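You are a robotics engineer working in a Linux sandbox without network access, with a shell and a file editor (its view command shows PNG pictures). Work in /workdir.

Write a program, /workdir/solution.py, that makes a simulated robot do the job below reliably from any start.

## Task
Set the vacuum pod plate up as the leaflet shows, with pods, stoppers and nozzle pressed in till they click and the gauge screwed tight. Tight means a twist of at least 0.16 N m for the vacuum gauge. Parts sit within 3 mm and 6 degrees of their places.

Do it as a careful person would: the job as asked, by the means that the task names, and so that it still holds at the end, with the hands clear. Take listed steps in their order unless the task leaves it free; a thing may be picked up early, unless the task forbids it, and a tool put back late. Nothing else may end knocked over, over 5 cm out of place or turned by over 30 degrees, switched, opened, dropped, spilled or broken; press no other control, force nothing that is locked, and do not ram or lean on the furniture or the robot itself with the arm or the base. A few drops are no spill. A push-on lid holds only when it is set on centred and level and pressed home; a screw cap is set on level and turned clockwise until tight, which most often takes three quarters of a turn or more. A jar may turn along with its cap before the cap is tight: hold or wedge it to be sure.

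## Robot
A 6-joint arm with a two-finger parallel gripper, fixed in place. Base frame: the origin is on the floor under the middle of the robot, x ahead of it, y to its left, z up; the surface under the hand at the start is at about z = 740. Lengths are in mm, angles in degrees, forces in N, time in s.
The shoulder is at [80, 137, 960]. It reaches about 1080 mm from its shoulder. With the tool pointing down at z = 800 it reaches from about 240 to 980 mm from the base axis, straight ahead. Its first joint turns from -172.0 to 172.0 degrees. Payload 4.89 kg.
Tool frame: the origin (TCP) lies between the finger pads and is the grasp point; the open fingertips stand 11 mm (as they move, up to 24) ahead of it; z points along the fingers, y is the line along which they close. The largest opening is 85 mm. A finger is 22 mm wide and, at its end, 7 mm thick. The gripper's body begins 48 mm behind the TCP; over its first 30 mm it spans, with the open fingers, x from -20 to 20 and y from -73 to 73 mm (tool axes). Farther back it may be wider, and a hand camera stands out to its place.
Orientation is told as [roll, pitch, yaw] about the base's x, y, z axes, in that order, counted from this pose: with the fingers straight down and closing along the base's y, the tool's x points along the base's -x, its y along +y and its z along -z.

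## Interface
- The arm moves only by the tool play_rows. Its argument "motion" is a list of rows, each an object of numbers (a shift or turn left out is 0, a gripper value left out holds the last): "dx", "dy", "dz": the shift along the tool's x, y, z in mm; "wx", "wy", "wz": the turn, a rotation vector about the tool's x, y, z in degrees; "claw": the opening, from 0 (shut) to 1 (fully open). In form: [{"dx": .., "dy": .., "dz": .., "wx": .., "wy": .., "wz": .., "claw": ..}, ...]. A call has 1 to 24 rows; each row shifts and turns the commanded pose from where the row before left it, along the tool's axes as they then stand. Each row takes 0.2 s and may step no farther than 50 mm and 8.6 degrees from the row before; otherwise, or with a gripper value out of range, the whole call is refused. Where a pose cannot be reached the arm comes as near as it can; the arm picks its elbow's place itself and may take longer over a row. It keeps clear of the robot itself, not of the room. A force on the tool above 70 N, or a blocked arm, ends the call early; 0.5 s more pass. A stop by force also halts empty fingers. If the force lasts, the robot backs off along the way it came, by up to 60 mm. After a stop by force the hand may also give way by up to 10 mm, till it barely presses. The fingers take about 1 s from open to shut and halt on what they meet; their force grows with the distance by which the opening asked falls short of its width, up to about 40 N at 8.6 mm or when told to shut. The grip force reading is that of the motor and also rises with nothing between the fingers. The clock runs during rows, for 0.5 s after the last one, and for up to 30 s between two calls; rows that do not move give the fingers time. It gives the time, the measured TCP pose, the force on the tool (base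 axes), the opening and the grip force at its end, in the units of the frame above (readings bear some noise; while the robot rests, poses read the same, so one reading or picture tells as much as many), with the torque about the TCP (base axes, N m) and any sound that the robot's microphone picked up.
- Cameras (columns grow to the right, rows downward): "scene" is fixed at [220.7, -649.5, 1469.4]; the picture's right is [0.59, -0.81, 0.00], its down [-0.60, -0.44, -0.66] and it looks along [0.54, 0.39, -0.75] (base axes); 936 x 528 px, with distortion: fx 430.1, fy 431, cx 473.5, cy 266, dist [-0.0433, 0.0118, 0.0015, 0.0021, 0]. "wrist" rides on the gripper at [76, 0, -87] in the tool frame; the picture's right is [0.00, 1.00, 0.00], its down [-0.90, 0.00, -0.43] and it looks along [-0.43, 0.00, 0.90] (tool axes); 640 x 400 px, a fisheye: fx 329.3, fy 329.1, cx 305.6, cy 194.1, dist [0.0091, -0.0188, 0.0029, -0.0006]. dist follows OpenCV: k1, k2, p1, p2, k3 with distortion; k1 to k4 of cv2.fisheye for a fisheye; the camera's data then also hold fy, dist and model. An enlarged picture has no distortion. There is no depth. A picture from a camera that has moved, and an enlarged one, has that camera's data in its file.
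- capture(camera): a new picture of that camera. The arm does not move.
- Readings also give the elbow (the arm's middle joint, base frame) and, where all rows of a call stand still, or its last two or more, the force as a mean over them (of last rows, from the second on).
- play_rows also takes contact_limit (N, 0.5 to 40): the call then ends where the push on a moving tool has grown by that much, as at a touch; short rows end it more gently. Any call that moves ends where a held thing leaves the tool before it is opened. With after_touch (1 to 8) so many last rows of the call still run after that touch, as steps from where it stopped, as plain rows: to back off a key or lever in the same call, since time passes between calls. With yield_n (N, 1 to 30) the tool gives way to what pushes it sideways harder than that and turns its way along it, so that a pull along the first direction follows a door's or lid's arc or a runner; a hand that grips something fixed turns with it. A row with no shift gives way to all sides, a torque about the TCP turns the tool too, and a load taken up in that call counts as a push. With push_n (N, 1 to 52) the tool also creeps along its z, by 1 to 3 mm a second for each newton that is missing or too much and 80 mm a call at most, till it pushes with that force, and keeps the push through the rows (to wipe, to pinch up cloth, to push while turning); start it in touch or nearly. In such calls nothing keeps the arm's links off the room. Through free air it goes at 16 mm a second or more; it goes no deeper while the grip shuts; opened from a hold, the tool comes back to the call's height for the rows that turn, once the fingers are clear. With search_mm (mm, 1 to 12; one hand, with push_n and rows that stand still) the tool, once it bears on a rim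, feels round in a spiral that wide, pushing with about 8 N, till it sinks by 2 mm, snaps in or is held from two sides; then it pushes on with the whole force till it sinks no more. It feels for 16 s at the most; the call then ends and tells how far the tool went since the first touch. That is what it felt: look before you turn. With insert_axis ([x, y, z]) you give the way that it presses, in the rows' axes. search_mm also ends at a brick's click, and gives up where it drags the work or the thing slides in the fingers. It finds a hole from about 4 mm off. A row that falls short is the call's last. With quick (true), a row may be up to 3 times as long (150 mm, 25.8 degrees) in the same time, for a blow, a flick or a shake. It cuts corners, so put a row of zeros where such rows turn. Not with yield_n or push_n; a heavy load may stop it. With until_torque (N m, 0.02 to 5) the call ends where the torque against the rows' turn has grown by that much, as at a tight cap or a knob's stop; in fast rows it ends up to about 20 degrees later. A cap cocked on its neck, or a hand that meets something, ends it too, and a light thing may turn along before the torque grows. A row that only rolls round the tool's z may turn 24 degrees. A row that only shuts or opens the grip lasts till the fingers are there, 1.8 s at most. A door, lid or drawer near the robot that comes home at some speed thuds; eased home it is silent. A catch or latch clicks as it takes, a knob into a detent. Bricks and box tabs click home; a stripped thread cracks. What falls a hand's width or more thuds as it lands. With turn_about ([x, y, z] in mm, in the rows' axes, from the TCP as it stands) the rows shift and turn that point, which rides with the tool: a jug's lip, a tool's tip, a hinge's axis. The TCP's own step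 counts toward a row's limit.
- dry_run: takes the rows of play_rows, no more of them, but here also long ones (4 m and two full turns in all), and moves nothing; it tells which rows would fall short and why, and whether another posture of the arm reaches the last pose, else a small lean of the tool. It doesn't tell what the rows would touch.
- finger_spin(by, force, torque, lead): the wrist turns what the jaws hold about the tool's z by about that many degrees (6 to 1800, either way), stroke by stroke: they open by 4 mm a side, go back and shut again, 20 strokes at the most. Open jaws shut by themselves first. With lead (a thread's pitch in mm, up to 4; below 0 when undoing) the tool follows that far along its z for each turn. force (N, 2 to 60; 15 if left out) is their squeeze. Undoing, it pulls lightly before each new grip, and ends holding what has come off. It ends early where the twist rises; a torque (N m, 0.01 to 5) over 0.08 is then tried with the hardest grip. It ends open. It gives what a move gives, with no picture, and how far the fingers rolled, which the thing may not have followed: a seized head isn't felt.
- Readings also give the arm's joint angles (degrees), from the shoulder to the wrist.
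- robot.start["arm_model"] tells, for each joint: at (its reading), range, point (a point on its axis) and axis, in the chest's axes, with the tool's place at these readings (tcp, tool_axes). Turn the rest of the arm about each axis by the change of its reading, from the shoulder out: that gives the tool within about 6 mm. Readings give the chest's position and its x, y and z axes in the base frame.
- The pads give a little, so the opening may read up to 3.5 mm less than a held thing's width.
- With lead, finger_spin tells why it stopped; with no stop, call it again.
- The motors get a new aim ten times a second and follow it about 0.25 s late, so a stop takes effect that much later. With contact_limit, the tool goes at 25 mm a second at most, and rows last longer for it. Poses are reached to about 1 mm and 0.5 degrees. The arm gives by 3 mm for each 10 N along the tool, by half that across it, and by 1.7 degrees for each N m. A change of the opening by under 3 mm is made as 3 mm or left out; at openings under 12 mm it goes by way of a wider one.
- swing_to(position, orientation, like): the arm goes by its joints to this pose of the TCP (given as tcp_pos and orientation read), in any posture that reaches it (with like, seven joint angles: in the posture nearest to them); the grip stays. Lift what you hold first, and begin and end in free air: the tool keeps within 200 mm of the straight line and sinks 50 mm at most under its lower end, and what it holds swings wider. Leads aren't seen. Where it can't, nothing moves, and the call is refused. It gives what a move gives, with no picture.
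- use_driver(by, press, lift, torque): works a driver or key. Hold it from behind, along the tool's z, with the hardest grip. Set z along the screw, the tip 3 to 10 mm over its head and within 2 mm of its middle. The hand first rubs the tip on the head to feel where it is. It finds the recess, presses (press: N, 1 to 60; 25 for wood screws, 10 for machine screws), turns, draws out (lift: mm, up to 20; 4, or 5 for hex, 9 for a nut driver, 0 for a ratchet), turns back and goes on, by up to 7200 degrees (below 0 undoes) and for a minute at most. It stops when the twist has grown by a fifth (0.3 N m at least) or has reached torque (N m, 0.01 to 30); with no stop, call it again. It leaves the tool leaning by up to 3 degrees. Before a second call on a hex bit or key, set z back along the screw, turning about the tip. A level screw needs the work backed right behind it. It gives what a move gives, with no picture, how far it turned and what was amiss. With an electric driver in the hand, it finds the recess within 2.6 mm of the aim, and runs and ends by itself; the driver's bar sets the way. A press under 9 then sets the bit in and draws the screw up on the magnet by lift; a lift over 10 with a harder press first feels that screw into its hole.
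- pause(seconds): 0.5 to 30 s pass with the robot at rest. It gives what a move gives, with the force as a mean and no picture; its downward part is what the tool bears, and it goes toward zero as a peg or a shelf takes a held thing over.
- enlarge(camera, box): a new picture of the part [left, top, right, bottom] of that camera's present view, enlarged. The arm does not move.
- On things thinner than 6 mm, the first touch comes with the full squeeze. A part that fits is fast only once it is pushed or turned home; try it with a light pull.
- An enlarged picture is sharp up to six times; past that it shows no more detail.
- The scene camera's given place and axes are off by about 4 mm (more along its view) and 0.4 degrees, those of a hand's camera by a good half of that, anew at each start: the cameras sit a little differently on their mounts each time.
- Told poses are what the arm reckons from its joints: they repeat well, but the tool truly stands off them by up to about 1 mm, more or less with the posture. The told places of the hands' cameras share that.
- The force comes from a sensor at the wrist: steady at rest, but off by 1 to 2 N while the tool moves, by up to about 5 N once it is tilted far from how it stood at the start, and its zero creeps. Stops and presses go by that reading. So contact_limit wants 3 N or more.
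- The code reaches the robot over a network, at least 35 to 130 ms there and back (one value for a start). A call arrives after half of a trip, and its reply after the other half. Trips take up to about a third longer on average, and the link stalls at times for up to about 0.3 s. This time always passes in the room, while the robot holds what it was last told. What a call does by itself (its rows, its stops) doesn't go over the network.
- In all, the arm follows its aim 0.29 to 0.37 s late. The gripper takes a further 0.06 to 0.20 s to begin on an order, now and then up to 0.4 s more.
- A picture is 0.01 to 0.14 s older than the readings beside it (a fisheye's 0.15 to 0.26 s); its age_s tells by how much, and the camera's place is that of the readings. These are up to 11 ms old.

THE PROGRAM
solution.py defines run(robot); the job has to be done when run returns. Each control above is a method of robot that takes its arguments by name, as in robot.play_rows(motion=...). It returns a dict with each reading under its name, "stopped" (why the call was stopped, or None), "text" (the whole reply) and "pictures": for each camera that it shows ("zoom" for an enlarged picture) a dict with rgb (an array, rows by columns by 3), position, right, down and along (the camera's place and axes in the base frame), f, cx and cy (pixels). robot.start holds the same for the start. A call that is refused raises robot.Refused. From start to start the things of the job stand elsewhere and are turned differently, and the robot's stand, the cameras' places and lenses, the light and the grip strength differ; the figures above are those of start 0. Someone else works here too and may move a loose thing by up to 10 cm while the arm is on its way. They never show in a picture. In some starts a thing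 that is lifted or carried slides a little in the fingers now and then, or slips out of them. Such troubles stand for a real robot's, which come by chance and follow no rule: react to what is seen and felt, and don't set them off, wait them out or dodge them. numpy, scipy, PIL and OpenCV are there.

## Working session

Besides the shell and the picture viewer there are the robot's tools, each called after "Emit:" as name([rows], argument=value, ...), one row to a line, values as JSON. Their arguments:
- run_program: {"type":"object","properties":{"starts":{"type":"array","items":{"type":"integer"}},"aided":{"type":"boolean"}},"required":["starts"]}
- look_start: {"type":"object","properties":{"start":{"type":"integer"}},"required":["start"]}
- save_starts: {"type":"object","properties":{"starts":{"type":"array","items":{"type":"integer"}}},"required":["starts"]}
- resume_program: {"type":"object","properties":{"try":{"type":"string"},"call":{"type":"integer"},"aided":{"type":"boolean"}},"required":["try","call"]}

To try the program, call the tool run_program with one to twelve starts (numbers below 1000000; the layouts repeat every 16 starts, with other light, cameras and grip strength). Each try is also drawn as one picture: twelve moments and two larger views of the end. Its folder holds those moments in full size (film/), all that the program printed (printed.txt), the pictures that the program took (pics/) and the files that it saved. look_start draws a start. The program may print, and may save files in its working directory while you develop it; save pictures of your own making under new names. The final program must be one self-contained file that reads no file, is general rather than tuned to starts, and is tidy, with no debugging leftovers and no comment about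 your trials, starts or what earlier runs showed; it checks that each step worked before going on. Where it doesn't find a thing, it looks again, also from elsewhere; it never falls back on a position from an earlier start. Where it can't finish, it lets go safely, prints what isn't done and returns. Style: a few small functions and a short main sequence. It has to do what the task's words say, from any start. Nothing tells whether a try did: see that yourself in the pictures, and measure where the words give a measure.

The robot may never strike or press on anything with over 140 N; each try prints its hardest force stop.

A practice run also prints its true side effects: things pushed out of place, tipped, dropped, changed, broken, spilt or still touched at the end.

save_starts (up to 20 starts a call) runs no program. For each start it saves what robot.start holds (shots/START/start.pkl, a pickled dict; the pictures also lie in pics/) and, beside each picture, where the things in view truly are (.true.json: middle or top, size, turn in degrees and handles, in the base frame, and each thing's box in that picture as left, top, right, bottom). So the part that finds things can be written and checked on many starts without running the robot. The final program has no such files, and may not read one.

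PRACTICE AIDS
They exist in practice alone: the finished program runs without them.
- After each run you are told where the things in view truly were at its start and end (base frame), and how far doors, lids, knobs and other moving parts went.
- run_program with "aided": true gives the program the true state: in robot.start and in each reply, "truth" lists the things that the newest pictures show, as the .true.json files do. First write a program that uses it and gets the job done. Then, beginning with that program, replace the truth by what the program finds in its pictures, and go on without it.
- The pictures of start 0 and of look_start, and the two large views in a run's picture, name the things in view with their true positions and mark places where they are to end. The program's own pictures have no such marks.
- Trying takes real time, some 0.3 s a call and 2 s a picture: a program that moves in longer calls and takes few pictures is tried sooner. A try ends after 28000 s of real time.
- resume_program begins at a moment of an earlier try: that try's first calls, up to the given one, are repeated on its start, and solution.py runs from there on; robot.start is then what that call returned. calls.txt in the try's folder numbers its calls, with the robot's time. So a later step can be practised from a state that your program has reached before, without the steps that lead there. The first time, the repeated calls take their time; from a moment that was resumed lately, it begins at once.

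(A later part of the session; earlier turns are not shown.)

```bash
cd /workdir; grep -n -i "stopper\|SETBACK" runs/018_start30/log.txt | cut -c1-300 | head -50; cat runs/018_start30/printed.txt | head -20
```

```text
3:  23.7 observed stopper(300,106,-10 t4 a-0 m0.89 v1) nozzle(380,-73,-18 t91 a180 m0.75 v2) ring(380,28,-26 t7 a-0 m0.78 v1) ring(240,-29,-25 t3 a0 m0.82 v1) gauge(286,41,-7 t8 a-145 m0.67 v1) ring(290,-149,-25 t9 a-149 m0.74 v2)
4:  27.8 observed stopper(300,105,-9 t3 a-0 m0.88 v2) stopper(242,224,-27 t61 a-92 m0.84 v1) ring(240,-29,-22 t5 a0 m0.79 v2) gauge(286,41,-10 t5 a-0 m0.65 v2)
5:  30.8 observed stopper(241,225,-28 t63 a-90 m0.82 v2) stopper(300,106,-10 t1 a0 m0.87 v2) gauge(286,41,-14 t1 a-0 m0.67 v2) ring(379,28,-23 t5 a0 m0.80 v2)
6:  36.4 observed stopper(300,106,-10 t3 a-0 m0.88 v2) nozzle(379,-72,-17 t91 a180 m0.74 v2) gauge(285,41,-11 t4 a-0 m0.68 v2) ring(240,-29,-25 t2 a0 m0.80 v2) ring(379,28,-24 t2 a-0 m0.80 v2) ring(290,-148,-24 t3 a-0 m0.74 v2) ring(397,-158,-27 t13 a-59 m0.71 v2)
9:  51.6 observed stopper(301,105,-9 t12 a-150 m0.76 v2) pin(-239,-55,13 t3 a0 m0.88 v1)
14:  80.8 LOOSE stopper(241,225,-28 t63 a-90 m0.82 v2) gauge(285,41,-11 t4 a-0 m0.68 v2) ring(240,-29,-25 t2 a0 m0.80 v2) ring(379,28,-24 t2 a-0 m0.80 v2) nozzle(379,-73,-17 t91 a-180 m0.74 v2) ring(397,-158,-27 t12 a-52 m0.71 v2) ring(291,-149,-22 t3 a-0 m0.74 v2) stopper(301,105,-9 t12 a-150 m0.76
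18:  86.5 observed stopper(300,105,-13 t3 a0 m0.92 v1) nozzle(379,-73,-18 t90 a-179 m0.79 v2) ring(379,28,-23 t1 a0 m0.77 v2) gauge(285,41,-12 t3 a-0 m0.75 v2) ring(240,-29,-24 t2 a0 m0.74 v2)
19:  92.4 observed stopper(300,105,-10 t5 a-0 m0.84 v2) stopper(242,225,-27 t68 a-92 m0.82 v2) ring(240,-30,-25 t2 a-0 m0.83 v2) gauge(285,40,-14 t1 a-0 m0.74 v2) ring(379,27,-25 t2 a0 m0.78 v2)
30: 232.5 STEP stopper (65, 25) 0
32: 234.9 observed stopper(300,105,-10 t2 a-0 m0.91 v2) stopper(242,225,-27 t69 a-93 m0.89 v2) ring(379,27,-25 t2 a0 m0.78 v2)
33: 238.9 observed stopper(300,105,-11 t0 a-0 m0.85 v2)
34: 241.8 pick stopper(300,105,-11 t0 a-0 m0.85 v2) slant 0 20 cost 6.5 tool [ 0.01  0.01 -1.  ] y [0.53 0.85 0.01]
42: 270.0   checked stopper 0.87 [-0.32  0.14 -0.68] 1.6
43: 270.0 STEP stopper (65, -60) 0
45: 272.4 observed stopper(240,227,-32 t72 a-94 m0.89 v1)
46: 275.4 observed stopper(241,226,-27 t67 a-93 m0.88 v2)
47: 275.4 SETBACK the fingers cannot get at the stopper
48: 275.4 STEP stopper (65, -60) 1
51: 283.1 observed stopper(241,226,-27 t68 a-94 m0.88 v2)
52: 286.6 observed stopper(241,226,-27 t68 a-92 m0.89 v2)
53: 286.6 SETBACK the fingers cannot get at the stopper
54: 286.6 STEP stopper (65, -60) 2
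57: 295.9 observed stopper(241,225,-26 t68 a-93 m0.86 v2)
58: 298.9 observed stopper(241,226,-27 t66 a-94 m0.86 v2)
59: 298.9 SETBACK the fingers cannot get at the stopper
60: 298.9 STEP stopper (65, -60) 3
63: 306.3 observed stopper(241,226,-27 t67 a-94 m0.88 v2)
64: 309.8 observed stopper(241,226,-27 t68 a-93 m0.87 v2)
65: 309.8 SETBACK the fingers cannot get at the stopper
66: 309.8 STEP stopper (65, -60) 4
69: 318.2 observed stopper(241,226,-27 t68 a-92 m0.87 v2)
70: 321.5 observed stopper(241,226,-28 t67 a-93 m0.87 v2)
71: 321.5 SETBACK the fingers cannot get at the stopper
72: 321.5 STEP stopper (65, -60) 5
75: 329.7 observed stopper(241,226,-28 t69 a-94 m0.87 v2)
76: 333.2 observed stopper(241,226,-26 t68 a-93 m0.87 v2)
77: 333.2 SETBACK the fingers cannot get at the stopper
78: 333.2 STEP stopper (65, -60) 6
81: 341.8 observed stopper(241,225,-26 t67 a-91 m0.88 v2)
82: 344.8 observed stopper(241,226,-27 t68 a-93 m0.88 v2)
83: 344.8 SETBACK the fingers cannot get at the stopper
84: 344.8 STEP stopper (65, -60) 7
87: 352.4 observed stopper(241,226,-27 t68 a-94 m0.87 v2)
88: 355.9 observed stopper(241,226,-26 t68 a-93 m0.87 v2)
89: 355.9 SETBACK the fingers cannot get at the stopper
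not done: stopper at (65, -60)
```

```bash
cd /workdir/dev; cat p2_vision.py p2b_parts.py
```

```text
# ---------------------------------------------------------------- pictures

def ramp(values, low, high):
    return np.clip((values - low) / (high - low), 0, 1)


def sample(image, pixels):
    pixels = pixels.astype(np.float32)
    return cv2.remap(image, pixels[..., 0], pixels[..., 1], cv2.INTER_LINEAR)


def fill(image, pixels, value):
    cv2.fillConvexPoly(image, cv2.convexHull(np.int32(np.clip(pixels, -3e4, 3e4) * 16 + 0.5)), value, cv2.LINE_8, 4)


def camera_pose(picture):
    pose = from_axes(picture["right"], picture["down"], picture["along"], picture["position"])
    return frame(pose[:3, 3], turn_of(pose))


def recent(method):
    """A large property, kept for the last few objects only."""
    return property(lru_cache(4)(method))


class View:
    """An enlarged picture, the pose of the camera that took it, and the hand's pieces before it."""

    def __init__(self, picture, pose, grey=128.0, hand=()):
        self.raw, self.grey = picture["rgb"], grey
        self.f, self.centre = picture["f"], np.array([picture["cx"], picture["cy"]])
        self.pose, self.hand = pose, hand

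    @property
    def eye(self):
        return self.pose[:3, 3]

    @recent
    def rgb(self):
        return self.raw / np.float32(self.grey)

    @recent
    def free(self):
        """1 where the hand does not hide the scene."""
        free = np.ones(self.raw.shape[:2], np.float32)
        for spheres in self.hand:
            outlines = spheres[:, None, :3] + (spheres[:, None, 3:] + 1.0) * circle(1, count=8) @ self.pose[:3, :3].T
            fill(free, self.pixels(outlines.reshape(-1, 3)), 0)
        return free

    @recent
    def colours(self):
        """For each material, how much every pixel looks like it (0 to 1)."""
        r, g, b = cv2.split(cv2.GaussianBlur(self.rgb, (0, 0), 0.8) + 0.03)
        shade = (g + b) / 2
        span = int(np.clip(self.f * 45 / (self.eye[2] - TABLE_TOP), 9, 301))
        light = np.minimum(cv2.blur(cv2.dilate(shade, np.ones((span, span))), (span, span)), 1.25)
        neutral = ramp(abs(r - b) / (r + b), 0.36, 0.16)
        maps = np.zeros((MIRROR + 1, *shade.shape), np.float32)
        maps[BLUE] = ramp((b - r) / (b + r), 0.08, 0.32)
        maps[RED] = ramp((r - g) / (r + g), 0.25, 0.48)
        maps[GOLD] = ramp((g - b) / (g + b), 0.29, 0.43)
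        maps[DARK] = ramp(shade / light, 0.65, 0.35) * neutral
        maps[WHITE] = ramp(shade / light, 0.6, 0.85) * neutral
        return maps

    def shows(self, part):
        """The share of the part that is in the picture and not behind the hand."""
        return sample(self.free, self.pixels(part.skin[None])).mean()

    def covers(self, part, point):
        hull = cv2.convexHull(np.float32(self.pixels(part.skin)))
        return cv2.pointPolygonTest(hull, tuple(self.pixels(point)), False) > 0

    def scale(self, point):
        """Pixels for each millimetre at the point."""
        return self.f / max((point - self.eye) @ self.pose[:3, 2], 1.0)

    def pixels(self, points):
        local = (points - self.pose[:3, 3]) @ self.pose[:3, :3]
        return local[..., :2] / np.maximum(local[..., 2:], 1.0) * self.f + self.centre

    def onto(self, pixels, plane):
        """Where the pixels' rays meet the xy plane of the pose `plane`, in that pose's axes."""
        camera = inv(plane) @ self.pose
        rays = (pixels - self.centre) / self.f @ camera[:3, :2].T + camera[:3, 2]
        reach = -camera[2, 3] / rays[..., 2:]
        return camera[:3, 3] + rays * np.where(reach > 0, reach, 1e5)


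def slopes(profiles):
    return np.gradient(cv2.GaussianBlur(profiles, (7, 1), 1.2), axis=1)


def peaks(values, steps):
    """Where each row peaks, near peaks first, and how high."""
    best = np.argmax((values * (1 - 0.5 * (steps / steps[-1]) ** 2))[:, 1:-1], 1) + 1
    before, peak, after = (values[np.arange(len(best)), best + k] for k in (-1, 0, 1))
    fine = np.clip(0.5 * (after - before) / np.maximum(2 * peak - before - after, 1e-6), -0.5, 0.5)
    return steps[best] + fine * (steps[1] - steps[0]), peak


# ---------------------------------------------------------------- finding the plate

def dark_spots(view, middle=(0, 0), reach=190):
    """Small dark spots on the level of the plate's top, as complex numbers x + iy."""
    xs, ys = np.meshgrid(middle[0] + np.arange(-reach, reach, 2.0), middle[1] + np.arange(-reach, reach, 2.0))
    level = sample(view.rgb.mean(2), view.pixels(np.dstack([xs, ys, 0 * xs])))
    level = np.log(cv2.GaussianBlur(level, (0, 0), 1.2) + 0.08)
    around = np.min([np.roll(level, (round(y), round(x)), (0, 1)) for x, y, _ in circle(7.5, count=12)], 0)
    depth = around - level
    spots = np.flatnonzero((depth == cv2.dilate(depth, np.ones((9, 9)))) & (depth > 0.12))
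    return (xs + 1j * ys).ravel()[spots[np.argsort(-depth.ravel()[spots])[:70]]]


def spot_plate(view):
    """The plate's pose from the pattern of its holes, or None."""
    middle = view.onto(np.array(view.rgb.shape[1::-1]) / 2, frame())
    spots, holes = dark_spots(view, middle, 600), HOLES[:, 0] + 1j * HOLES[:, 1]
    best, best_pairs = 0, None
    for a, b in itertools.combinations(holes[:7], 2):
        spans = spots[None, :] - spots[:, None]
        for i, j in np.argwhere(abs(abs(spans) - abs(b - a)) < 5):
            misses = abs((spots[i] + (holes - a) * spans[i, j] / (b - a))[:, None] - spots)
            hit = misses.min(1) < 5
            if hit.sum() > best:
                best, best_pairs = hit.sum(), (holes[hit], spots[misses.argmin(1)[hit]])
    if best < 8:
        return None
    model, seen = best_pairs
    turn = np.angle(np.sum((seen - seen.mean()) * np.conj(model - model.mean())))
    origin = seen.mean() - model.mean() * np.exp(1j * turn)
    return frame((origin.real, origin.imag, 0), np.degrees(turn) * Z)


def hole_pixels(view, slack):
    """The holes whose whole rims show within `slack` of their places, and the pixels of their middles."""
    grey, outward, spots, found = view.rgb.mean(2), circle(1), dark_spots(view), []
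    for hole, radius in zip(HOLES, HOLE_RADII):
        near = spots[abs(spots - complex(*hole[:2])) < slack]
        if not len(near):
            continue
        middle = np.array([near[0].real, near[0].imag, 0])
        for reach in (3.5, 2.0, 1.2):
            steps = np.linspace(-reach, reach, 25)
            profiles = sample(grey, view.pixels(middle + outward[:, None] * (radius + steps[:, None])))
            offsets = peaks(slopes(np.log(profiles + 0.8)), steps)[0]
            rim = least_squares(lambda v: outward[:, :2] @ v[:2] + v[2] - offsets, np.zeros(3),
                                loss="cauchy", f_scale=reach / 6)
            middle[:2] += rim.x[:2]
        if np.mean(abs(rim.fun) < 0.3) > 0.85 and abs(rim.x[2]) < 0.5:
            found.append((*hole, *view.pixels(middle)))
    return np.hsplit(np.reshape(found, (-1, 5)), [3])


# ---------------------------------------------------------------- finding parts in pictures

FAIR_MATCH, GOOD_MATCH = 0.6, 0.7


def paint(part, eye, pixels, shape):
    """The part's materials as seen from `eye`; `pixels` projects points into the picture."""
    def hull(image, value, *rims):
        fill(image, pixels(carry(part.pose, np.vstack([circle(*rim) for rim in rims]))), value)
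        return image

    labels, level = np.zeros(shape, np.uint8), carry(inv(part.pose), eye)[0, 2]
    for z0, z1, r0, r1, material in sorted(part.kind.shape, key=lambda s: min(level - s[0], s[1] - level)):
        hull(labels, material, (r0, z0), (r1, z1))
    if part.kind.bore:
        near, far = (hull(np.zeros_like(labels), 1, (part.kind.bore, z)) for z in (0, part.kind.length))
        labels[near & far > 0] = 0
    return labels


class Patch:
    """The colours round a point of a view, at a pixel for each millimetre."""
    SIZE = 200

    def __init__(self, view, point, kind):
        self.view, self.zoom = view, 1 / view.scale(point)
        self.shift = self.SIZE / 2 - view.pixels(point) * self.zoom
        self.free = self.cut(view.free)
        self.colours = {material: self.cut(view.colours[material]) * self.free for material in kind.materials}

    def cut(self, image):
        return cv2.warpAffine(image, np.c_[np.eye(2) * self.zoom, self.shift], (self.SIZE, self.SIZE))

    def likeness(self, part, slack):
        """How well the part explains the colours, and the shift across the view at which it does so best."""
        def total(image, region):
            window = image[top - slack:bottom + slack, left - slack:right + slack]
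            return cv2.matchTemplate(window, region, cv2.TM_CCORR) if window.min() < 0.99 else region.sum()

        def mean(image, region):
            region = np.float32(region)
            return total(image, region) / np.maximum(total(self.free, region), 0.6 * region.sum() + 1e-3)

        def pixels(points):
            return self.view.pixels(points) * self.zoom + self.shift

        corners = pixels(part.skin)
        (left, top), (right, bottom) = np.int32(np.clip((corners.min(0) - 4, corners.max(0) + 5), slack, self.SIZE - slack))
        if min(right - left, bottom - top) < 8:
            return 0.0, np.zeros(3)
        labels = paint(part, self.view.eye, lambda points: pixels(points) - (left, top), (bottom - top, right - left))
        own, areas = labels == part.kind.colour, {material: np.sum(labels == material) for material in self.colours}
        scores = np.ones((2 * slack + 1,) * 2) - mean(
            self.colours[part.kind.colour], cv2.dilate(np.uint8(own), np.ones((7, 7))) > (own | (labels == MIRROR)))
        for material in filter(areas.get, areas):
            scores *= np.maximum(mean(self.colours[material], labels == material), 0.001) ** (areas[material] / sum(areas.values()))
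        row, column = np.unravel_index(scores.argmax(), scores.shape)
        return scores.max(), self.view.pose[:3, :2] @ (column - slack, row - slack)


def outline(part, view):
    """Points on the part's visible colour edges, the edges' normals, and the materials either side."""
    kind, eye = part.kind, carry(inv(part.pose), view.eye)[0]
    points = [circle(r, z, int(4 * r)) for r, z in kind.rims]
    tangents = [np.cross(Z, rim) for rim in points]
    for (z0, z1, r0, r1, _), side in itertools.product(kind.shape, (-1, 1)):
        around = np.arctan2(eye[1], eye[0]) + side * np.arccos(np.clip(
            (r0 + (r1 - r0) * (eye[2] - z0) / (z1 - z0)) / norm(eye[:2]), -1, 1))
        ends = np.array([(r * np.cos(around), r * np.sin(around), z) for r, z in ((r0, z0), (r1, z1))])
        points.append(np.linspace(*ends, int((z1 - z0) / 1.5) + 2)[1:-1])
        tangents.append(np.tile(ends[1] - ends[0], (len(points[-1]), 1)))
    points, tangents = np.vstack(points), np.vstack(tangents)
    pixels = view.pixels(carry(part.pose, points))
    normals = unit(view.pixels(carry(part.pose, points + 0.1 * unit(tangents))) - pixels) @ [[0, 1], [-1, 0]]
    zoom = 6 / view.scale(part.middle)
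    shift = 300 - view.pixels(part.middle) * zoom
    labels = paint(part, view.eye, lambda p: view.pixels(p) * zoom + shift, (600, 600))
    sides = np.array([labels[tuple(np.clip(np.int32(pixels * zoom + shift + k * normals + 0.5), 0, 599).T[::-1])] for k in (-1.6, 1.6)])
    shown = (sides[0] != sides[1]) & (sides.max(0) != MIRROR) & (sample(view.free, pixels[None])[0] > 0.99)
    return points[shown], normals[shown], sides[:, shown]


def find_edges(part, view, reach):
    """Outline points, normals, where the picture has each edge, and how distinct it is there."""
    points, normals, sides = outline(part, view)
    if len(points) < 10:
        return points, normals, normals, np.zeros(len(points))
    pixels, scale = view.pixels(carry(part.pose, points)), view.scale(part.middle)
    steps = np.linspace(-1, 1, 25) * max(reach * scale, 3)
    across = pixels[:, None] + normals[:, None] * steps[:, None]
    tints = np.log(sum(sample(view.rgb, across + k * normals[:, None, ::-1] * (1, -1)) for k in (-1.5, 0, 1.5)) + 0.6)
    change = slopes(tints)
    evidence = norm(change, axis=2) / (steps[1] - steps[0]) * max(0.3 * scale, 1)
    if reach > 1.6:
        expected = sum(np.subtract(*np.float32(sides == m))[:, None] * sample(view.colours[m], across) for m in set(sides.ravel()))
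        evidence *= 0.3 + ramp(-slopes(expected), 0, 0.1)
    offsets, strength = peaks(evidence, steps)
    hidden = sample(view.free, across).min(1) < 0.5
    return points, normals, pixels + normals * offsets[:, None], ramp(strength, 0.02, 0.08) * ~hidden


def fit(part, views, reaches=(5, 3, 2, 1.5, 1), spread=(8, 15)):
    """The part, moved so that its outline lies on the edges in the views.

    `spread` is how far (mm, degrees) it may be expected to be from where it is given.
    """
    start, change = part, np.zeros(6)
    about = frame(start.middle)
    moved = lambda v: about @ frame(v[..., :3], v[..., 3:]) @ inv(about) @ start.pose
    prior = np.diag(1 / np.repeat(spread, 3))
    for reach in reaches:
        edges = [(view, *find_edges(part, view, reach)) for view in views]
        for _ in range(3):
            poses = moved(change + np.vstack([np.zeros(6), 0.01 * np.eye(6)]))
            misses = np.hstack([np.sum((view.pixels(carry(poses, points)) - seen) * normals, 2) / view.scale(part.middle)
                                for view, points, normals, seen, _ in edges])
            trust = np.hstack([edge[4] for edge in edges]) / (1 + (misses[0] / (0.25 * reach)) ** 2)
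            rates = (misses[1:] - misses[0]).T / 0.01
            change -= np.linalg.lstsq(np.vstack([rates * trust[:, None] ** 0.5, prior]),
                                      np.r_[misses[0] * trust ** 0.5, prior @ change], rcond=None)[0]
        part = Part(part.kind, moved(change))
    if part.kind is RING and part.tilt > 90:
        part = Part(RING, part.pose @ frame(RING.length * Z, 180 * Y))
    return Part(part.kind, part.pose, min(agreement(part, view) for view in views), tuple(views))


def on_edges(part, view):
    """The share of the part's outline that lies on edges in the view."""
    points, _, seen, distinct = find_edges(part, view, 1.5)
    if len(points) < 10:
        return 0.0
    misses = norm(view.pixels(carry(part.pose, points)) - seen, axis=1)
    return np.mean(distinct * ramp(misses / max(0.5 * view.scale(part.middle), 1), 2, 1))


def agreement(part, view):
    """How well the view bears the part out, by its outline and its colours (0 to 1)."""
    return float(np.sqrt(on_edges(part, view) * max(Patch(view, part.middle, part.kind).likeness(part, 1)[0], 0)))


def axes_at(tilts):
    return np.vstack([turned(Z, np.arange(0, 360, 360 / max(round(20 * np.sin(np.radians(tilt))), 1)))[:, :3, :3]
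                      @ turned(Y, tilt)[:3, 2] for tilt in tilts])


@lru_cache(None)
def attitudes(kind):
    """Axes that the part may have at rest, each with the height of its middle over what it rests on."""
    return [(axis, -carry(posed(np.zeros(3), axis, kind), skin(kind))[:, 2].min()) for axis in axes_at(kind.tilts)]


def resting(view, pixel, kind, axis, height):
    """The part with that axis whose middle shows at the pixel, on the bench or with its stem in a hole."""
    for level in sorted(SUPPORTS[:, 1, 2], reverse=True):
        sunk = level > BOARD_TOP and axis[2] > 0.99 and kind not in (RING, GAUGE)
        plane = frame((level + height - STEM * sunk) * Z)
        middle = carry(plane, view.onto(pixel, plane))[0]
        if support_height(middle) >= level:
            break
    return Part(kind, posed(middle, axis, kind))


def readings(view, pixel, kinds):
    """The few parts that best explain what the view shows at that pixel."""
    guesses = []
    for kind in kinds:
        patch = Patch(view, resting(view, pixel, kind, X, kind.radius).middle, kind)
        for attitude in attitudes(kind):
            part = resting(view, pixel, kind, *attitude)
            score, shift = patch.likeness(part, 18)
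            if score > 0.4:
                guesses.append(resting(view, view.pixels(part.middle + shift), kind, *attitude))
                guesses[-1].match = score
    tried = []
    for guess in sorted(guesses, key=credit, reverse=True):
        if len(tried) < 4 and all(guess.kind != t.kind or angle(guess.axis, t.axis) > 30 for t in tried):
            tried.append(guess)
    return [fit(guess, [view]) for guess in tried]


def leaning(kind, views, point):
    """The part, propped up any way at all, that best explains what two views show near the point."""
    patches, guesses = [Patch(view, point, kind) for view in views], []
    eyes = np.array([view.eye for view in views])
    for axis in axes_at(range(0, 181, 18)):
        scores, shifts = zip(*(patch.likeness(Part(kind, posed(point, axis, kind)), 24) for patch in patches))
        rays = unit(point + np.array(shifts) - eyes)
        ends = eyes + rays * np.linalg.lstsq(rays.T * (1, -1), eyes[1] - eyes[0], rcond=None)[0][:, None]
        guesses.append(Part(kind, posed(ends.mean(0), axis, kind), np.prod(scores) - 0.02 * norm(ends[1] - ends[0])))
    return best_of(fit(guess, views) for guess in sorted(guesses, key=lambda guess: -guess.match)[:5])


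def best_of(parts):
    return max(parts, key=lambda part: part.match)


def credit(part):
    """A standing pin seen aslant looks like a lying one, and is the safer one to believe in."""
    return part.match + 0.15 * (part.kind is PIN and part.tilt < 10)


def is_credible(view, part):
    """Rules out the stud, parts that are half hidden, and dark edges that look like a ring from its side."""
    if part.kind.colour == GOLD and norm(part.middle[:2] - STUD) < 15:
        return False
    return view.shows(part) > 0.8 and (part.kind is not RING or abs(unit(view.eye - part.middle) @ part.axis) > 0.5)


def blobs(view, colour, scale):
    """Where the view has that colour, with holes filled; white discs of a dial's size count as dark."""
    mask = np.uint8(view.colours[colour] * view.free > 0.4)
    if colour == DARK:
        _, labels, stats, _ = cv2.connectedComponentsWithStats(np.uint8(view.colours[WHITE] > 0.9), connectivity=4)
        mask |= abs(np.log(stats[labels, cv2.CC_STAT_AREA] / (1200 * scale ** 2))) < 0.8
    for border in cv2.findContours(mask, cv2.RETR_LIST, cv2.CHAIN_APPROX_SIMPLE)[0]:
        if cv2.contourArea(border) < 2500 * scale ** 2:
            cv2.fillPoly(mask, [border], 1)
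    return mask


def detect(view):
    """All parts that the view shows on the bench."""
    height, width = view.free.shape
    pixels = np.dstack(np.meshgrid(np.arange(width), np.arange(height)))
    ground, print_ = view.onto(pixels, frame(-15 * Z)), view.onto(pixels, LEAFLET_POSE @ turned(X, 90))
    searched = (view.free * (abs(ground[..., 0]) < 590) * (abs(ground[..., 1] + 35) < 370)
                * ((abs(print_[..., 0]) > LEAFLET[1, 0]) | (print_[..., 1] < 35) | (print_[..., 1] > LEAFLET[1, 2])))
    scale, found = view.scale(ground[height // 2, width // 2]), []
    for colour, size, least in ((BLUE, 12, 0.35), (RED, 7, 0.35), (GOLD, 8, 0.3), (DARK, 14, 0.55)):
        span = (int(2.4 * size * scale) | 1,) * 2
        left = cv2.blur(cv2.blur(np.float32(blobs(view, colour, scale) * searched), span), span)
        for _ in range(14):
            if left.max() < least:
                break
            pixel = np.array(cv2.minMaxLoc(left)[3], float)
            cv2.circle(left, np.int32(pixel), int(19 * scale), 0, cv2.FILLED)
            part = max(readings(view, pixel, [kind for kind in KINDS if colour in kind.materials]), key=credit, default=None)
            if part and part.match > FAIR_MATCH:
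                fill(left, view.pixels(part.skin), 0)
                if is_credible(view, part):
                    found.append(part)
    return [part for part in found if not any(
        other.kind.colour == part.kind.colour and other.match > part.match and view.covers(other, part.middle) for other in found)]
```

```bash
cd /workdir/dev; cat p3_arm.py p4_plan.py p5_grasp.py
```

```text
# ---------------------------------------------------------------- the arm and its camera

class Setback(Exception):
    """A step did not work out."""


def tool_pose(reading):
    turn = Rotation.from_euler("xyz", reading["orientation"], degrees=True).as_rotvec(degrees=True)
    return frame(reading["tcp_pos"], turn) @ DOWN


def as_row(step, **extra):
    return dict(zip(("dx", "dy", "dz", "wx", "wy", "wz"), map(float, (*step[:3, 3], *turn_of(step)))), **extra)


STILL = {"dz": 0.0}
FULL_GAP = 85
STIFFNESS = 2.4     # N for each mm that the tool is held back


class Arm:
    """The robot, with all poses in the plate's frame."""

    def __init__(self, robot):
        self.robot = robot
        self.base = frame((0, 0, TABLE_TOP - ROUGH_TABLE_HEIGHT))
        self.lens = robot.start["pictures"]["wrist"]
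        self.told_mount = inv(tool_pose(robot.start)) @ camera_pose(self.lens)
        self.mount = self.told_mount
        self.shoulder_in_base = np.add(robot.start["chest position"], robot.start["arm_model"]["point"][0])
        self.grey = 128.0       # the plate's colour in the hand camera
        self.grasp = None       # what the fingers hold, and how
        self.heard = ""
        self.note(robot.start)

    def note(self, reading):
        self.reading, self.in_base, self.gap = reading, tool_pose(reading), reading["finger_gap"]
        self.heard += str(reading.get("heard", ""))
        return reading

    @property
    def pose(self):
        return self.base @ self.in_base

    @property
    def shoulder(self):
        return carry(self.base, self.shoulder_in_base)[0]

    def call(self, control, **arguments):
        try:
            return getattr(self.robot, control)(**arguments)
        except self.robot.Refused as refusal:
            raise Setback(f"{control} was refused: {refusal}") from refusal

    def play(self, rows, **options):
        """Plays the rows; tells whether they ran to their end."""
        for first in range(0, len(rows), 24):
            if self.note(self.call("play_rows", motion=rows[first:first + 24], **options))["stopped"]:
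                return False
        return True

    def follow(self, poses, gap=None, rest=0, **options):
        poses = [self.pose, *poses]
        claw = {} if gap is None else {"claw": gap / FULL_GAP}
        return self.play([as_row(inv(a) @ b, **claw) for a, b in zip(poses, poses[1:])] + [STILL] * rest, **options)

    def slide(self, goal, step=20.0, **options):
        """Moves straight to a near pose."""
        way = inv(self.pose) @ goal
        count = int(max(norm(way[:3, 3]) / step, norm(turn_of(way)) / 6)) + 1
        shares = np.arange(1, count + 1)[:, None] / count
        return self.follow(self.pose @ frame(shares * way[:3, 3], shares * turn_of(way)), **options)

    def set_gap(self, gap):
        self.play([{"claw": gap / FULL_GAP}])

    def spin(self, **options):
        return self.note(self.call("finger_spin", **options))

    def photograph(self, point=None, radius=None, box=None):
        """An enlarged picture from the hand camera, of a box or of what lies round a point."""
        lens = self.lens
        height, width = lens["rgb"].shape[:2]
        if box is None:
            local = carry(inv(self.pose @ self.mount), point)[0]
            pixel = (lens["cx"], lens["cy"]) + unit(local[:2]) * lens["f"] * np.radians(angle(local, Z))
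            half = np.clip(lens["f"] * np.arctan(radius / norm(local)), 54, height / 2)
            pixel = np.clip(pixel, half, (width - half, height - half))
            box = (*(pixel - half), *(pixel + half))
        picture = self.call("enlarge", camera="wrist", box=[int(round(v)) for v in box])["pictures"]["zoom"]
        self.in_base = camera_pose(picture) @ inv(self.told_mount)
        hand = [np.c_[carry(self.pose, piece[:, :3]), piece[:, 3]] for piece in hand_pieces(self.gap)]
        return View(picture, self.pose @ self.mount, self.grey, hand)


# ---------------------------------------------------------------- planning

def freedom(arm, tools, spheres, parts):
    """The clearance of hand and arm at each tool pose; negative where it is out of reach."""
    easy, _, links, radii = posture(arm.shoulder, tools)
    gaps = np.full(len(tools), -99.0)
    if easy.any():
        gaps[easy] = np.minimum(clearance(links[easy], radii, parts),
                                clearance(carry(tools[easy], spheres[:, :3]), spheres[:, 3], parts))
    return gaps


def sweep(arm, a, b):
    """Poses from a to b, a row apart, that keep the last joint inside its range."""
    rolls = posture(arm.shoulder, np.array([a, b]))[1]
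    for count in itertools.count(1 + int(norm(b[:3, 3] - a[:3, 3]) / 45)):
        axes = unit(np.linspace(a[:3, 2], b[:3, 2], count + 1))
        poses = rolled(arm.shoulder, np.linspace(a[:3, 3], b[:3, 3], count + 1), axes, np.linspace(*rolls, count + 1))
        if Rotation.from_matrix((inv(poses[:-1]) @ poses[1:])[:, :3, :3]).magnitude().max() < np.radians(8.3):
            return poses[1:]


def detours(arm, start, goal):
    """Lists of poses to pass on the way from start to goal, the shortest first."""
    def lifted(pose, height):
        return frame(max(height - pose[2, 3], 0) * Z) @ pose

    def drawn_in(pose, height):
        return frame(70 * unit((arm.shoulder - pose[:3, 3]) * (1, 1, 0))) @ lifted(pose, height)

    rolls = posture(arm.shoulder, np.array([start, goal]))[1]
    yield []
    for height, rise in itertools.product((70, 120, 180), (lifted, drawn_in)):
        yield [rise(start, height), rise(goal, height)]
    for height, rise in itertools.product((120, 180), (lifted, drawn_in)):
        hubs = [(np.clip(pose[0, 3], -330, 330), -130, height) for pose in (start, goal)]
        yield [rise(start, height), *rolled(arm.shoulder, np.array(hubs), np.array([-Z, -Z]), rolls), rise(goal, height)]


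def route(arm, start, goal, spheres, parts, margin):
    """Poses along a way from start to goal that keeps the margin, or None."""
    ends = freedom(arm, np.array([start, goal]), spheres, parts)
    for stops in detours(arm, start, goal):
        stops = [start, *stops, goal]
        poses = np.concatenate([sweep(arm, a, b) for a, b in zip(stops, stops[1:]) if b is goal or abs(a - b).max() > 1e-3])
        before = np.concatenate([[start], poses[:-1]])
        checks = np.concatenate([poses, (before + poses) / 2])
        away = [norm(checks[:, :3, 3] - end[:3, 3], axis=1) for end in (start, goal)]
        needed = np.minimum(margin, np.minimum(ends[0] - 2 + 0.1 * away[0], ends[1] - 2 + 0.1 * away[1]))
        if np.all(freedom(arm, checks, spheres, parts) >= needed):
            return poses
    return None


def sight_poses(point, distance, slant):
    """Tool poses that show the point ahead of the fingers, and how far each strays from the distance and slant."""
    yaws, slants, shares = grid(np.arange(0, 360, 15), (-45, -33, -22, -10, 0, 10, 22, 33, 45), (1, 0.8)).T
    camera = frame(point) @ turned(Z, yaws) @ turned(Y, -slants) @ DOWN @ frame(np.outer(shares, -distance * Z)) @ turned(Y, 15)
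    return camera @ frame((-76, 0, 87)), 0.5 * abs(abs(slants) - slant) + 40 * (1 - shares)


def effort(arm, tools):
    """Roughly the number of rows that it takes to get to each pose."""
    rolls = posture(arm.shoulder, np.concatenate([[arm.pose], tools]))[1]
    return (norm(tools[:, :3, 3] - arm.pose[:3, 3], axis=1) / 45
            + (abs(rolls[1:] - rolls[0]) + angle(tools[:, :3, 2], arm.pose[:3, 2])) / 8)


def with_load(gap, grasp):
    """The hand and the part in it as spheres in the tool's frame."""
    load = grasp.held.skin if grasp else np.zeros((0, 3))
    return np.vstack([hand_spheres(round(gap)), np.c_[load, np.zeros(len(load))]])


def travel(arm, goals, costs, parts, gap=None):
    """Goes to the cheapest goal that has a clear way, and returns its index."""
    spheres = with_load(max(arm.gap, gap or 0), arm.grasp)
    for margin, index in itertools.product((15, 6), np.argsort(costs)[:30]):
        poses = route(arm, arm.pose, goals[index], spheres, parts, margin) if np.isfinite(costs[index]) else None
        if poses is not None:
            if not arm.follow(poses, gap, rest=2):
                raise Setback(f"the arm stopped on its way ({arm.reading['stopped']})")
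            return index
    raise Setback("there is no clear way")


def move_to_see(arm, point, distance, slant, parts, earlier=()):
    """Takes the camera to where it sees the point, from another side than in the earlier views."""
    tools, strays = sight_poses(point, distance, slant)
    eyes = carry(tools, arm.mount[:3, 3])[:, 0]
    sight = np.linspace(eyes, point + 60 * unit(eyes - point), 12).swapaxes(0, 1)
    others = [part for part in parts if norm(part.middle - point) > 25]
    costs = effort(arm, tools) + strays + 30 - clearance(sight, np.zeros(12), others)
    for view in earlier:
        costs += 3 * np.maximum(40 - angle(eyes - point, view.eye - point), 0)
    costs[freedom(arm, tools, hand_spheres(FULL_GAP), parts) < 25] = np.inf
    travel(arm, tools, costs, parts, FULL_GAP)


# ---------------------------------------------------------------- the plate's frame

def search_views(arm):
    """Pictures that may show the plate: from the room's camera, then all round the hand."""
    height, width = arm.robot.start["pictures"]["scene"]["rgb"].shape[:2]
    for left in (width // 4, 0, width // 2):
        picture = arm.call("enlarge", camera="scene", box=[left, 0, left + width // 2, height])["pictures"]["zoom"]
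        yield View(picture, arm.base @ camera_pose(picture))
    height, width = arm.lens["rgb"].shape[:2]
    for roll in (None, -60, -120, 0, 60, 120, 165):
        if roll is not None:
            goal = rolled(arm.shoulder, arm.pose[:3, 3], arm.pose[:3, 2], roll)
            arm.follow(sweep(arm, arm.pose, goal), rest=2)
        for left in ((width - height) // 2, 0, width - height):
            yield arm.photograph(box=(left, 0, left + height, height))


def find_plate(arm):
    for view in search_views(arm):
        plate = spot_plate(view)
        if plate is not None:
            arm.base = inv(plate) @ arm.base
            return
    raise Setback("the plate is not to be seen")


def calibrate(arm):
    """Views the holes from several sides to fix the plate's frame and how the camera really sits."""
    sights, mounts = [], []
    for x, roll, slant, distance in ((0, -120, 22, 340), (-90, -50, 33, 300), (90, 0, 10, 280), (-70, 50, 22, 300),
                                     (80, 120, 22, 320), (0, 0, 10, 350), (50, 80, 10, 350), (-50, -80, 10, 350)):
        tools, strays = sight_poses(np.array([x, 10, 0]), distance, slant)
        costs = abs(posture(arm.shoulder, tools)[1] - roll) + 5 * strays
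        costs[freedom(arm, tools, hand_spheres(FULL_GAP), []) < 25] = np.inf
        travel(arm, tools, costs, [], FULL_GAP)
        told = arm.in_base
        view = arm.photograph(np.array([x, 10, 0]), 200)
        mounts.append(inv(told) @ arm.in_base @ arm.told_mount)
        holes, pixels = hole_pixels(view, 24)
        if len(holes) >= 5:
            sights.append((view, view.pose, holes, pixels))
        if len(sights) == 5:
            break
    if len(sights) < 3:
        raise Setback("the plate's holes cannot be measured")

    def misses(v):
        for view, pose, _, _ in sights:
            view.pose = inv(frame(v[6:9], v[9] * Z)) @ pose @ frame(v[:3], v[3:6])
        return np.concatenate([(view.pixels(holes) - pixels).ravel() for view, _, holes, pixels in sights] + [v[:6] / 5])

    best = least_squares(misses, np.zeros(10), loss="soft_l1", f_scale=0.5)
    if np.median(abs(best.fun)) > 1:
        raise Setback("the views of the plate do not agree")
    arm.told_mount = frame(np.mean(mounts, 0)[:3, 3], turn_of(np.mean(mounts, 0)))
    arm.mount = arm.told_mount @ frame(best.x[:3], best.x[3:6])
    arm.base = inv(frame(best.x[6:9], best.x[9] * Z)) @ arm.base
    arm.grey = arm.grey * np.median(np.vstack([sample(view.rgb, view.pixels(holes[None] - 18 * Y))[0] for view, _, holes, _ in sights]), 0)
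    debug("calibrated", best.x.round(2), len(sights), [len(s[2]) for s in sights], np.median(abs(best.fun)).round(2), arm.grey)


# ---------------------------------------------------------------- choosing grasps

BACK_OFF = 55           # where a straight approach begins
UPRIGHT = 25            # tilts under this need no regrasp
CLEAR = 1.0             # the least room that the fingers need


@dataclass(frozen=True, eq=False)
class Grasp:
    """How a part sits in the hand: `held` is posed in the tool's frame."""
    held: Part
    width: float
    cost: float

    @property
    def opening(self):
        return round(self.width + 13)

    @property
    def slant(self):
        """The angle between the hand and the part's top."""
        return angle(self.held.axis, -Z)


@lru_cache(None)
def grasps(kind):
    """Grasps across the part (a ring's wall) in which the pads meet only the place to be gripped, and end to end."""
    found, walls = [], (-19.6, 19.6) if kind is RING else (0,)
    for index, (z, width) in enumerate(kind.grips):
        for slant, depth, aside, wall in grid(np.arange(-170, 181, 10), (3.5, 5.5, 8), (-3, 0, 3), walls):
            if kind is RING:
                depth -= 4
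            held = Part(kind, frame((aside, wall, fingertip(width) - depth)) @ turned(Y, 180 + slant) @ frame(-z * Z))
            spheres = hand_spheres(width + (5 if kind is RING else 2))
            if np.all(held.distance(spheres[:, :3]) - spheres[:, 3] > 0.7) and (slant % 180 and not wall or not aside):
                if kind is not RING or abs(slant) <= 40:
                    found.append(Grasp(held, width, 2 * index + (8 - depth) * 0.8 + abs(aside) * 0.4))
    if kind not in (RING, PIN):
        for side, depth in grid((-90, 90), (5.5, 8)):
            pose = frame((fingertip(kind.length) - depth) * Z) @ turned(X, side) @ turned(Z, 90) @ frame(-kind.length / 2 * Z)
            found.append(Grasp(Part(kind, pose), kind.length, 12 - depth))
    return found


def poses_at_rest(kind, spots, tilt, headings):
    """The part's poses when it rests on the table at these spots, with either side of it up."""
    height = -carry(turned(Y, tilt), skin(kind) - kind.length / 2 * Z)[:, 2].min()
    x, y, heading, side = np.array([(*spot, h, s) for spot in spots for h in headings for s in (0, 180)], float).T
    return (frame(np.c_[x, y, np.full(len(x), TABLE_TOP + height)]) @ turned(Z, heading) @ turned(Y, tilt)
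            @ turned(Z, side) @ frame(-kind.length / 2 * Z))


@lru_cache(None)
def flattest_rest(grasp):
    """The smallest tilt at which the part can be set on the table in this grasp, and the room that the hand has."""
    kind, spheres = grasp.held.kind, hand_spheres(grasp.opening)
    spheres = np.vstack([spheres, pad_spheres(grasp.width)])
    for tilt in kind.tilts:
        tools = poses_at_rest(kind, [(0, 0)], tilt, [0]) @ inv(grasp.held.pose)
        room = (carry(tools, spheres[:, :3])[..., 2] - spheres[:, 3]).min(1) - TABLE_TOP
        room = room[tools[:, 2, 2] < -0.5].max(initial=0)
        if room > CLEAR:
            return tilt, room
    return np.inf, 0


def approach_room(arm, tools, grasp, others, target=None):
    """The room that the hand has at each tool pose, open and shut, and on the straight way there."""
    open_hand = hand_spheres(grasp.opening)
    room = freedom(arm, tools, np.vstack([open_hand, pad_spheres(grasp.width)]), others)
    for back in (0, 12, 28, BACK_OFF):
        fine = room > 0
        if fine.any():
            poses = tools[fine] @ frame(-back * Z)
            room[fine] = np.minimum(room[fine], freedom(arm, poses, open_hand, others + [target] * bool(target)) + 2 * (not back))
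    return room


def grasp_options(arm, part, others, wanted):
    """(cost, tool pose, grasp) for each clear way to take the part in one of the wanted grasps."""
    options, spins = [], posed(part.middle, part.axis, part.kind) @ turned(Z, np.arange(0, 360, 10))
    for grasp in wanted:
        tools = spins @ inv(grasp.held.pose)
        tools = tools[(tools[:, 2, 2] < -0.5) & (abs(tools[:, 2, 1]) < 0.45)]
        if len(tools):
            room = approach_room(arm, tools, grasp, others, part)
            costs = (grasp.cost + 0.15 * effort(arm, tools) + 12 / np.maximum(room, 0.1) + 12 * abs(tools[:, 2, 1])
                     + 0.04 * angle(tools[:, :3, 2], -Z))
            options += [(cost, tool, grasp) for cost, tool in zip(costs[room > CLEAR], tools[room > CLEAR])]
    return options


def is_upright(part):
    return part.tilt < UPRIGHT or part.kind is RING


def homing_options(arm, grasp, home, others):
    """The part's poses in its place, turned every way, and what each costs in this grasp."""
    homes = home.pose @ turned(Z, np.arange(0, 360, 10))
    tools = homes @ inv(grasp.held.pose)
    around = [part for part in others if norm(part.middle[:2] - home.middle[:2]) > 10]
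    room = approach_room(arm, tools, grasp, around)
    return homes, np.where(room > 0, 0.15 * effort(arm, tools) + 30 / np.maximum(room, 0.1), np.inf)


def seating_options(arm, part, others, home):
    """Ways to take the part from its top so that it can be fitted in its place."""
    return grasp_options(arm, part, others, [grasp for grasp in grasps(part.kind) if grasp.slant < 1
                                             and np.isfinite(homing_options(arm, grasp, home, others)[1]).any()])


def righting_options(arm, part, others):
    """Ways to take the part so that it can be set down as near to upright as may be."""
    by_tilt = {}
    for grasp in grasps(part.kind):
        if abs(grasp.slant - part.tilt) < 62:
            by_tilt.setdefault(flattest_rest(grasp)[0], []).append(grasp)
    for tilt in sorted(by_tilt.keys() - {np.inf}):
        options = grasp_options(arm, part, others, by_tilt[tilt])
        if options:
            return [(cost + 12 / flattest_rest(grasp)[1] + 0.04 * abs(grasp.slant - tilt), tool, grasp) for cost, tool, grasp in options]
    return []


def free_spots(arm, others):
    """Roomy spots on the table near the hand, and how far each is from the next part."""
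    spots = grid(np.arange(-440, 441, 40), (-230, -265, -300), (TABLE_TOP,))
    space = np.min([part.distance(spots) for part in others] + [np.full(len(spots), 110)], 0)
    best = np.argsort(norm(spots - arm.pose[:3, 3], axis=1) - 8 * space + abs(spots[:, 0]))[:14]
    return spots[best], space[best]


def resting_options(arm, grasp, others):
    """Part poses on the free table for the held part, and what each costs."""
    kind, (tilt, _) = grasp.held.kind, flattest_rest(grasp)
    if tilt == np.inf:
        raise Setback(f"the {kind.name} cannot be set down as it is held")
    spots, space = free_spots(arm, others)
    places = poses_at_rest(kind, spots[:, :2], tilt, np.arange(0, 360, 20))
    tools = places @ inv(grasp.held.pose)
    room = approach_room(arm, tools, grasp, others)
    costs = 0.2 * effort(arm, tools) + 12 / np.maximum(room, 0.1) + 300 / np.repeat(space + 1, 36)
    next_grasp = turned(Y, -tilt / 2) @ frame(kind.length / 2 * Z) @ DOWN
    next_room = np.max([freedom(arm, places @ turned(Z, side) @ next_grasp @ turned(Z, roll) @ frame(-50 * Z), BODY, others)
                        for side in (0, 180) for roll in (0, 180)], 0)
    return places, np.where(room > CLEAR, costs + 30 - next_room, np.inf)
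```

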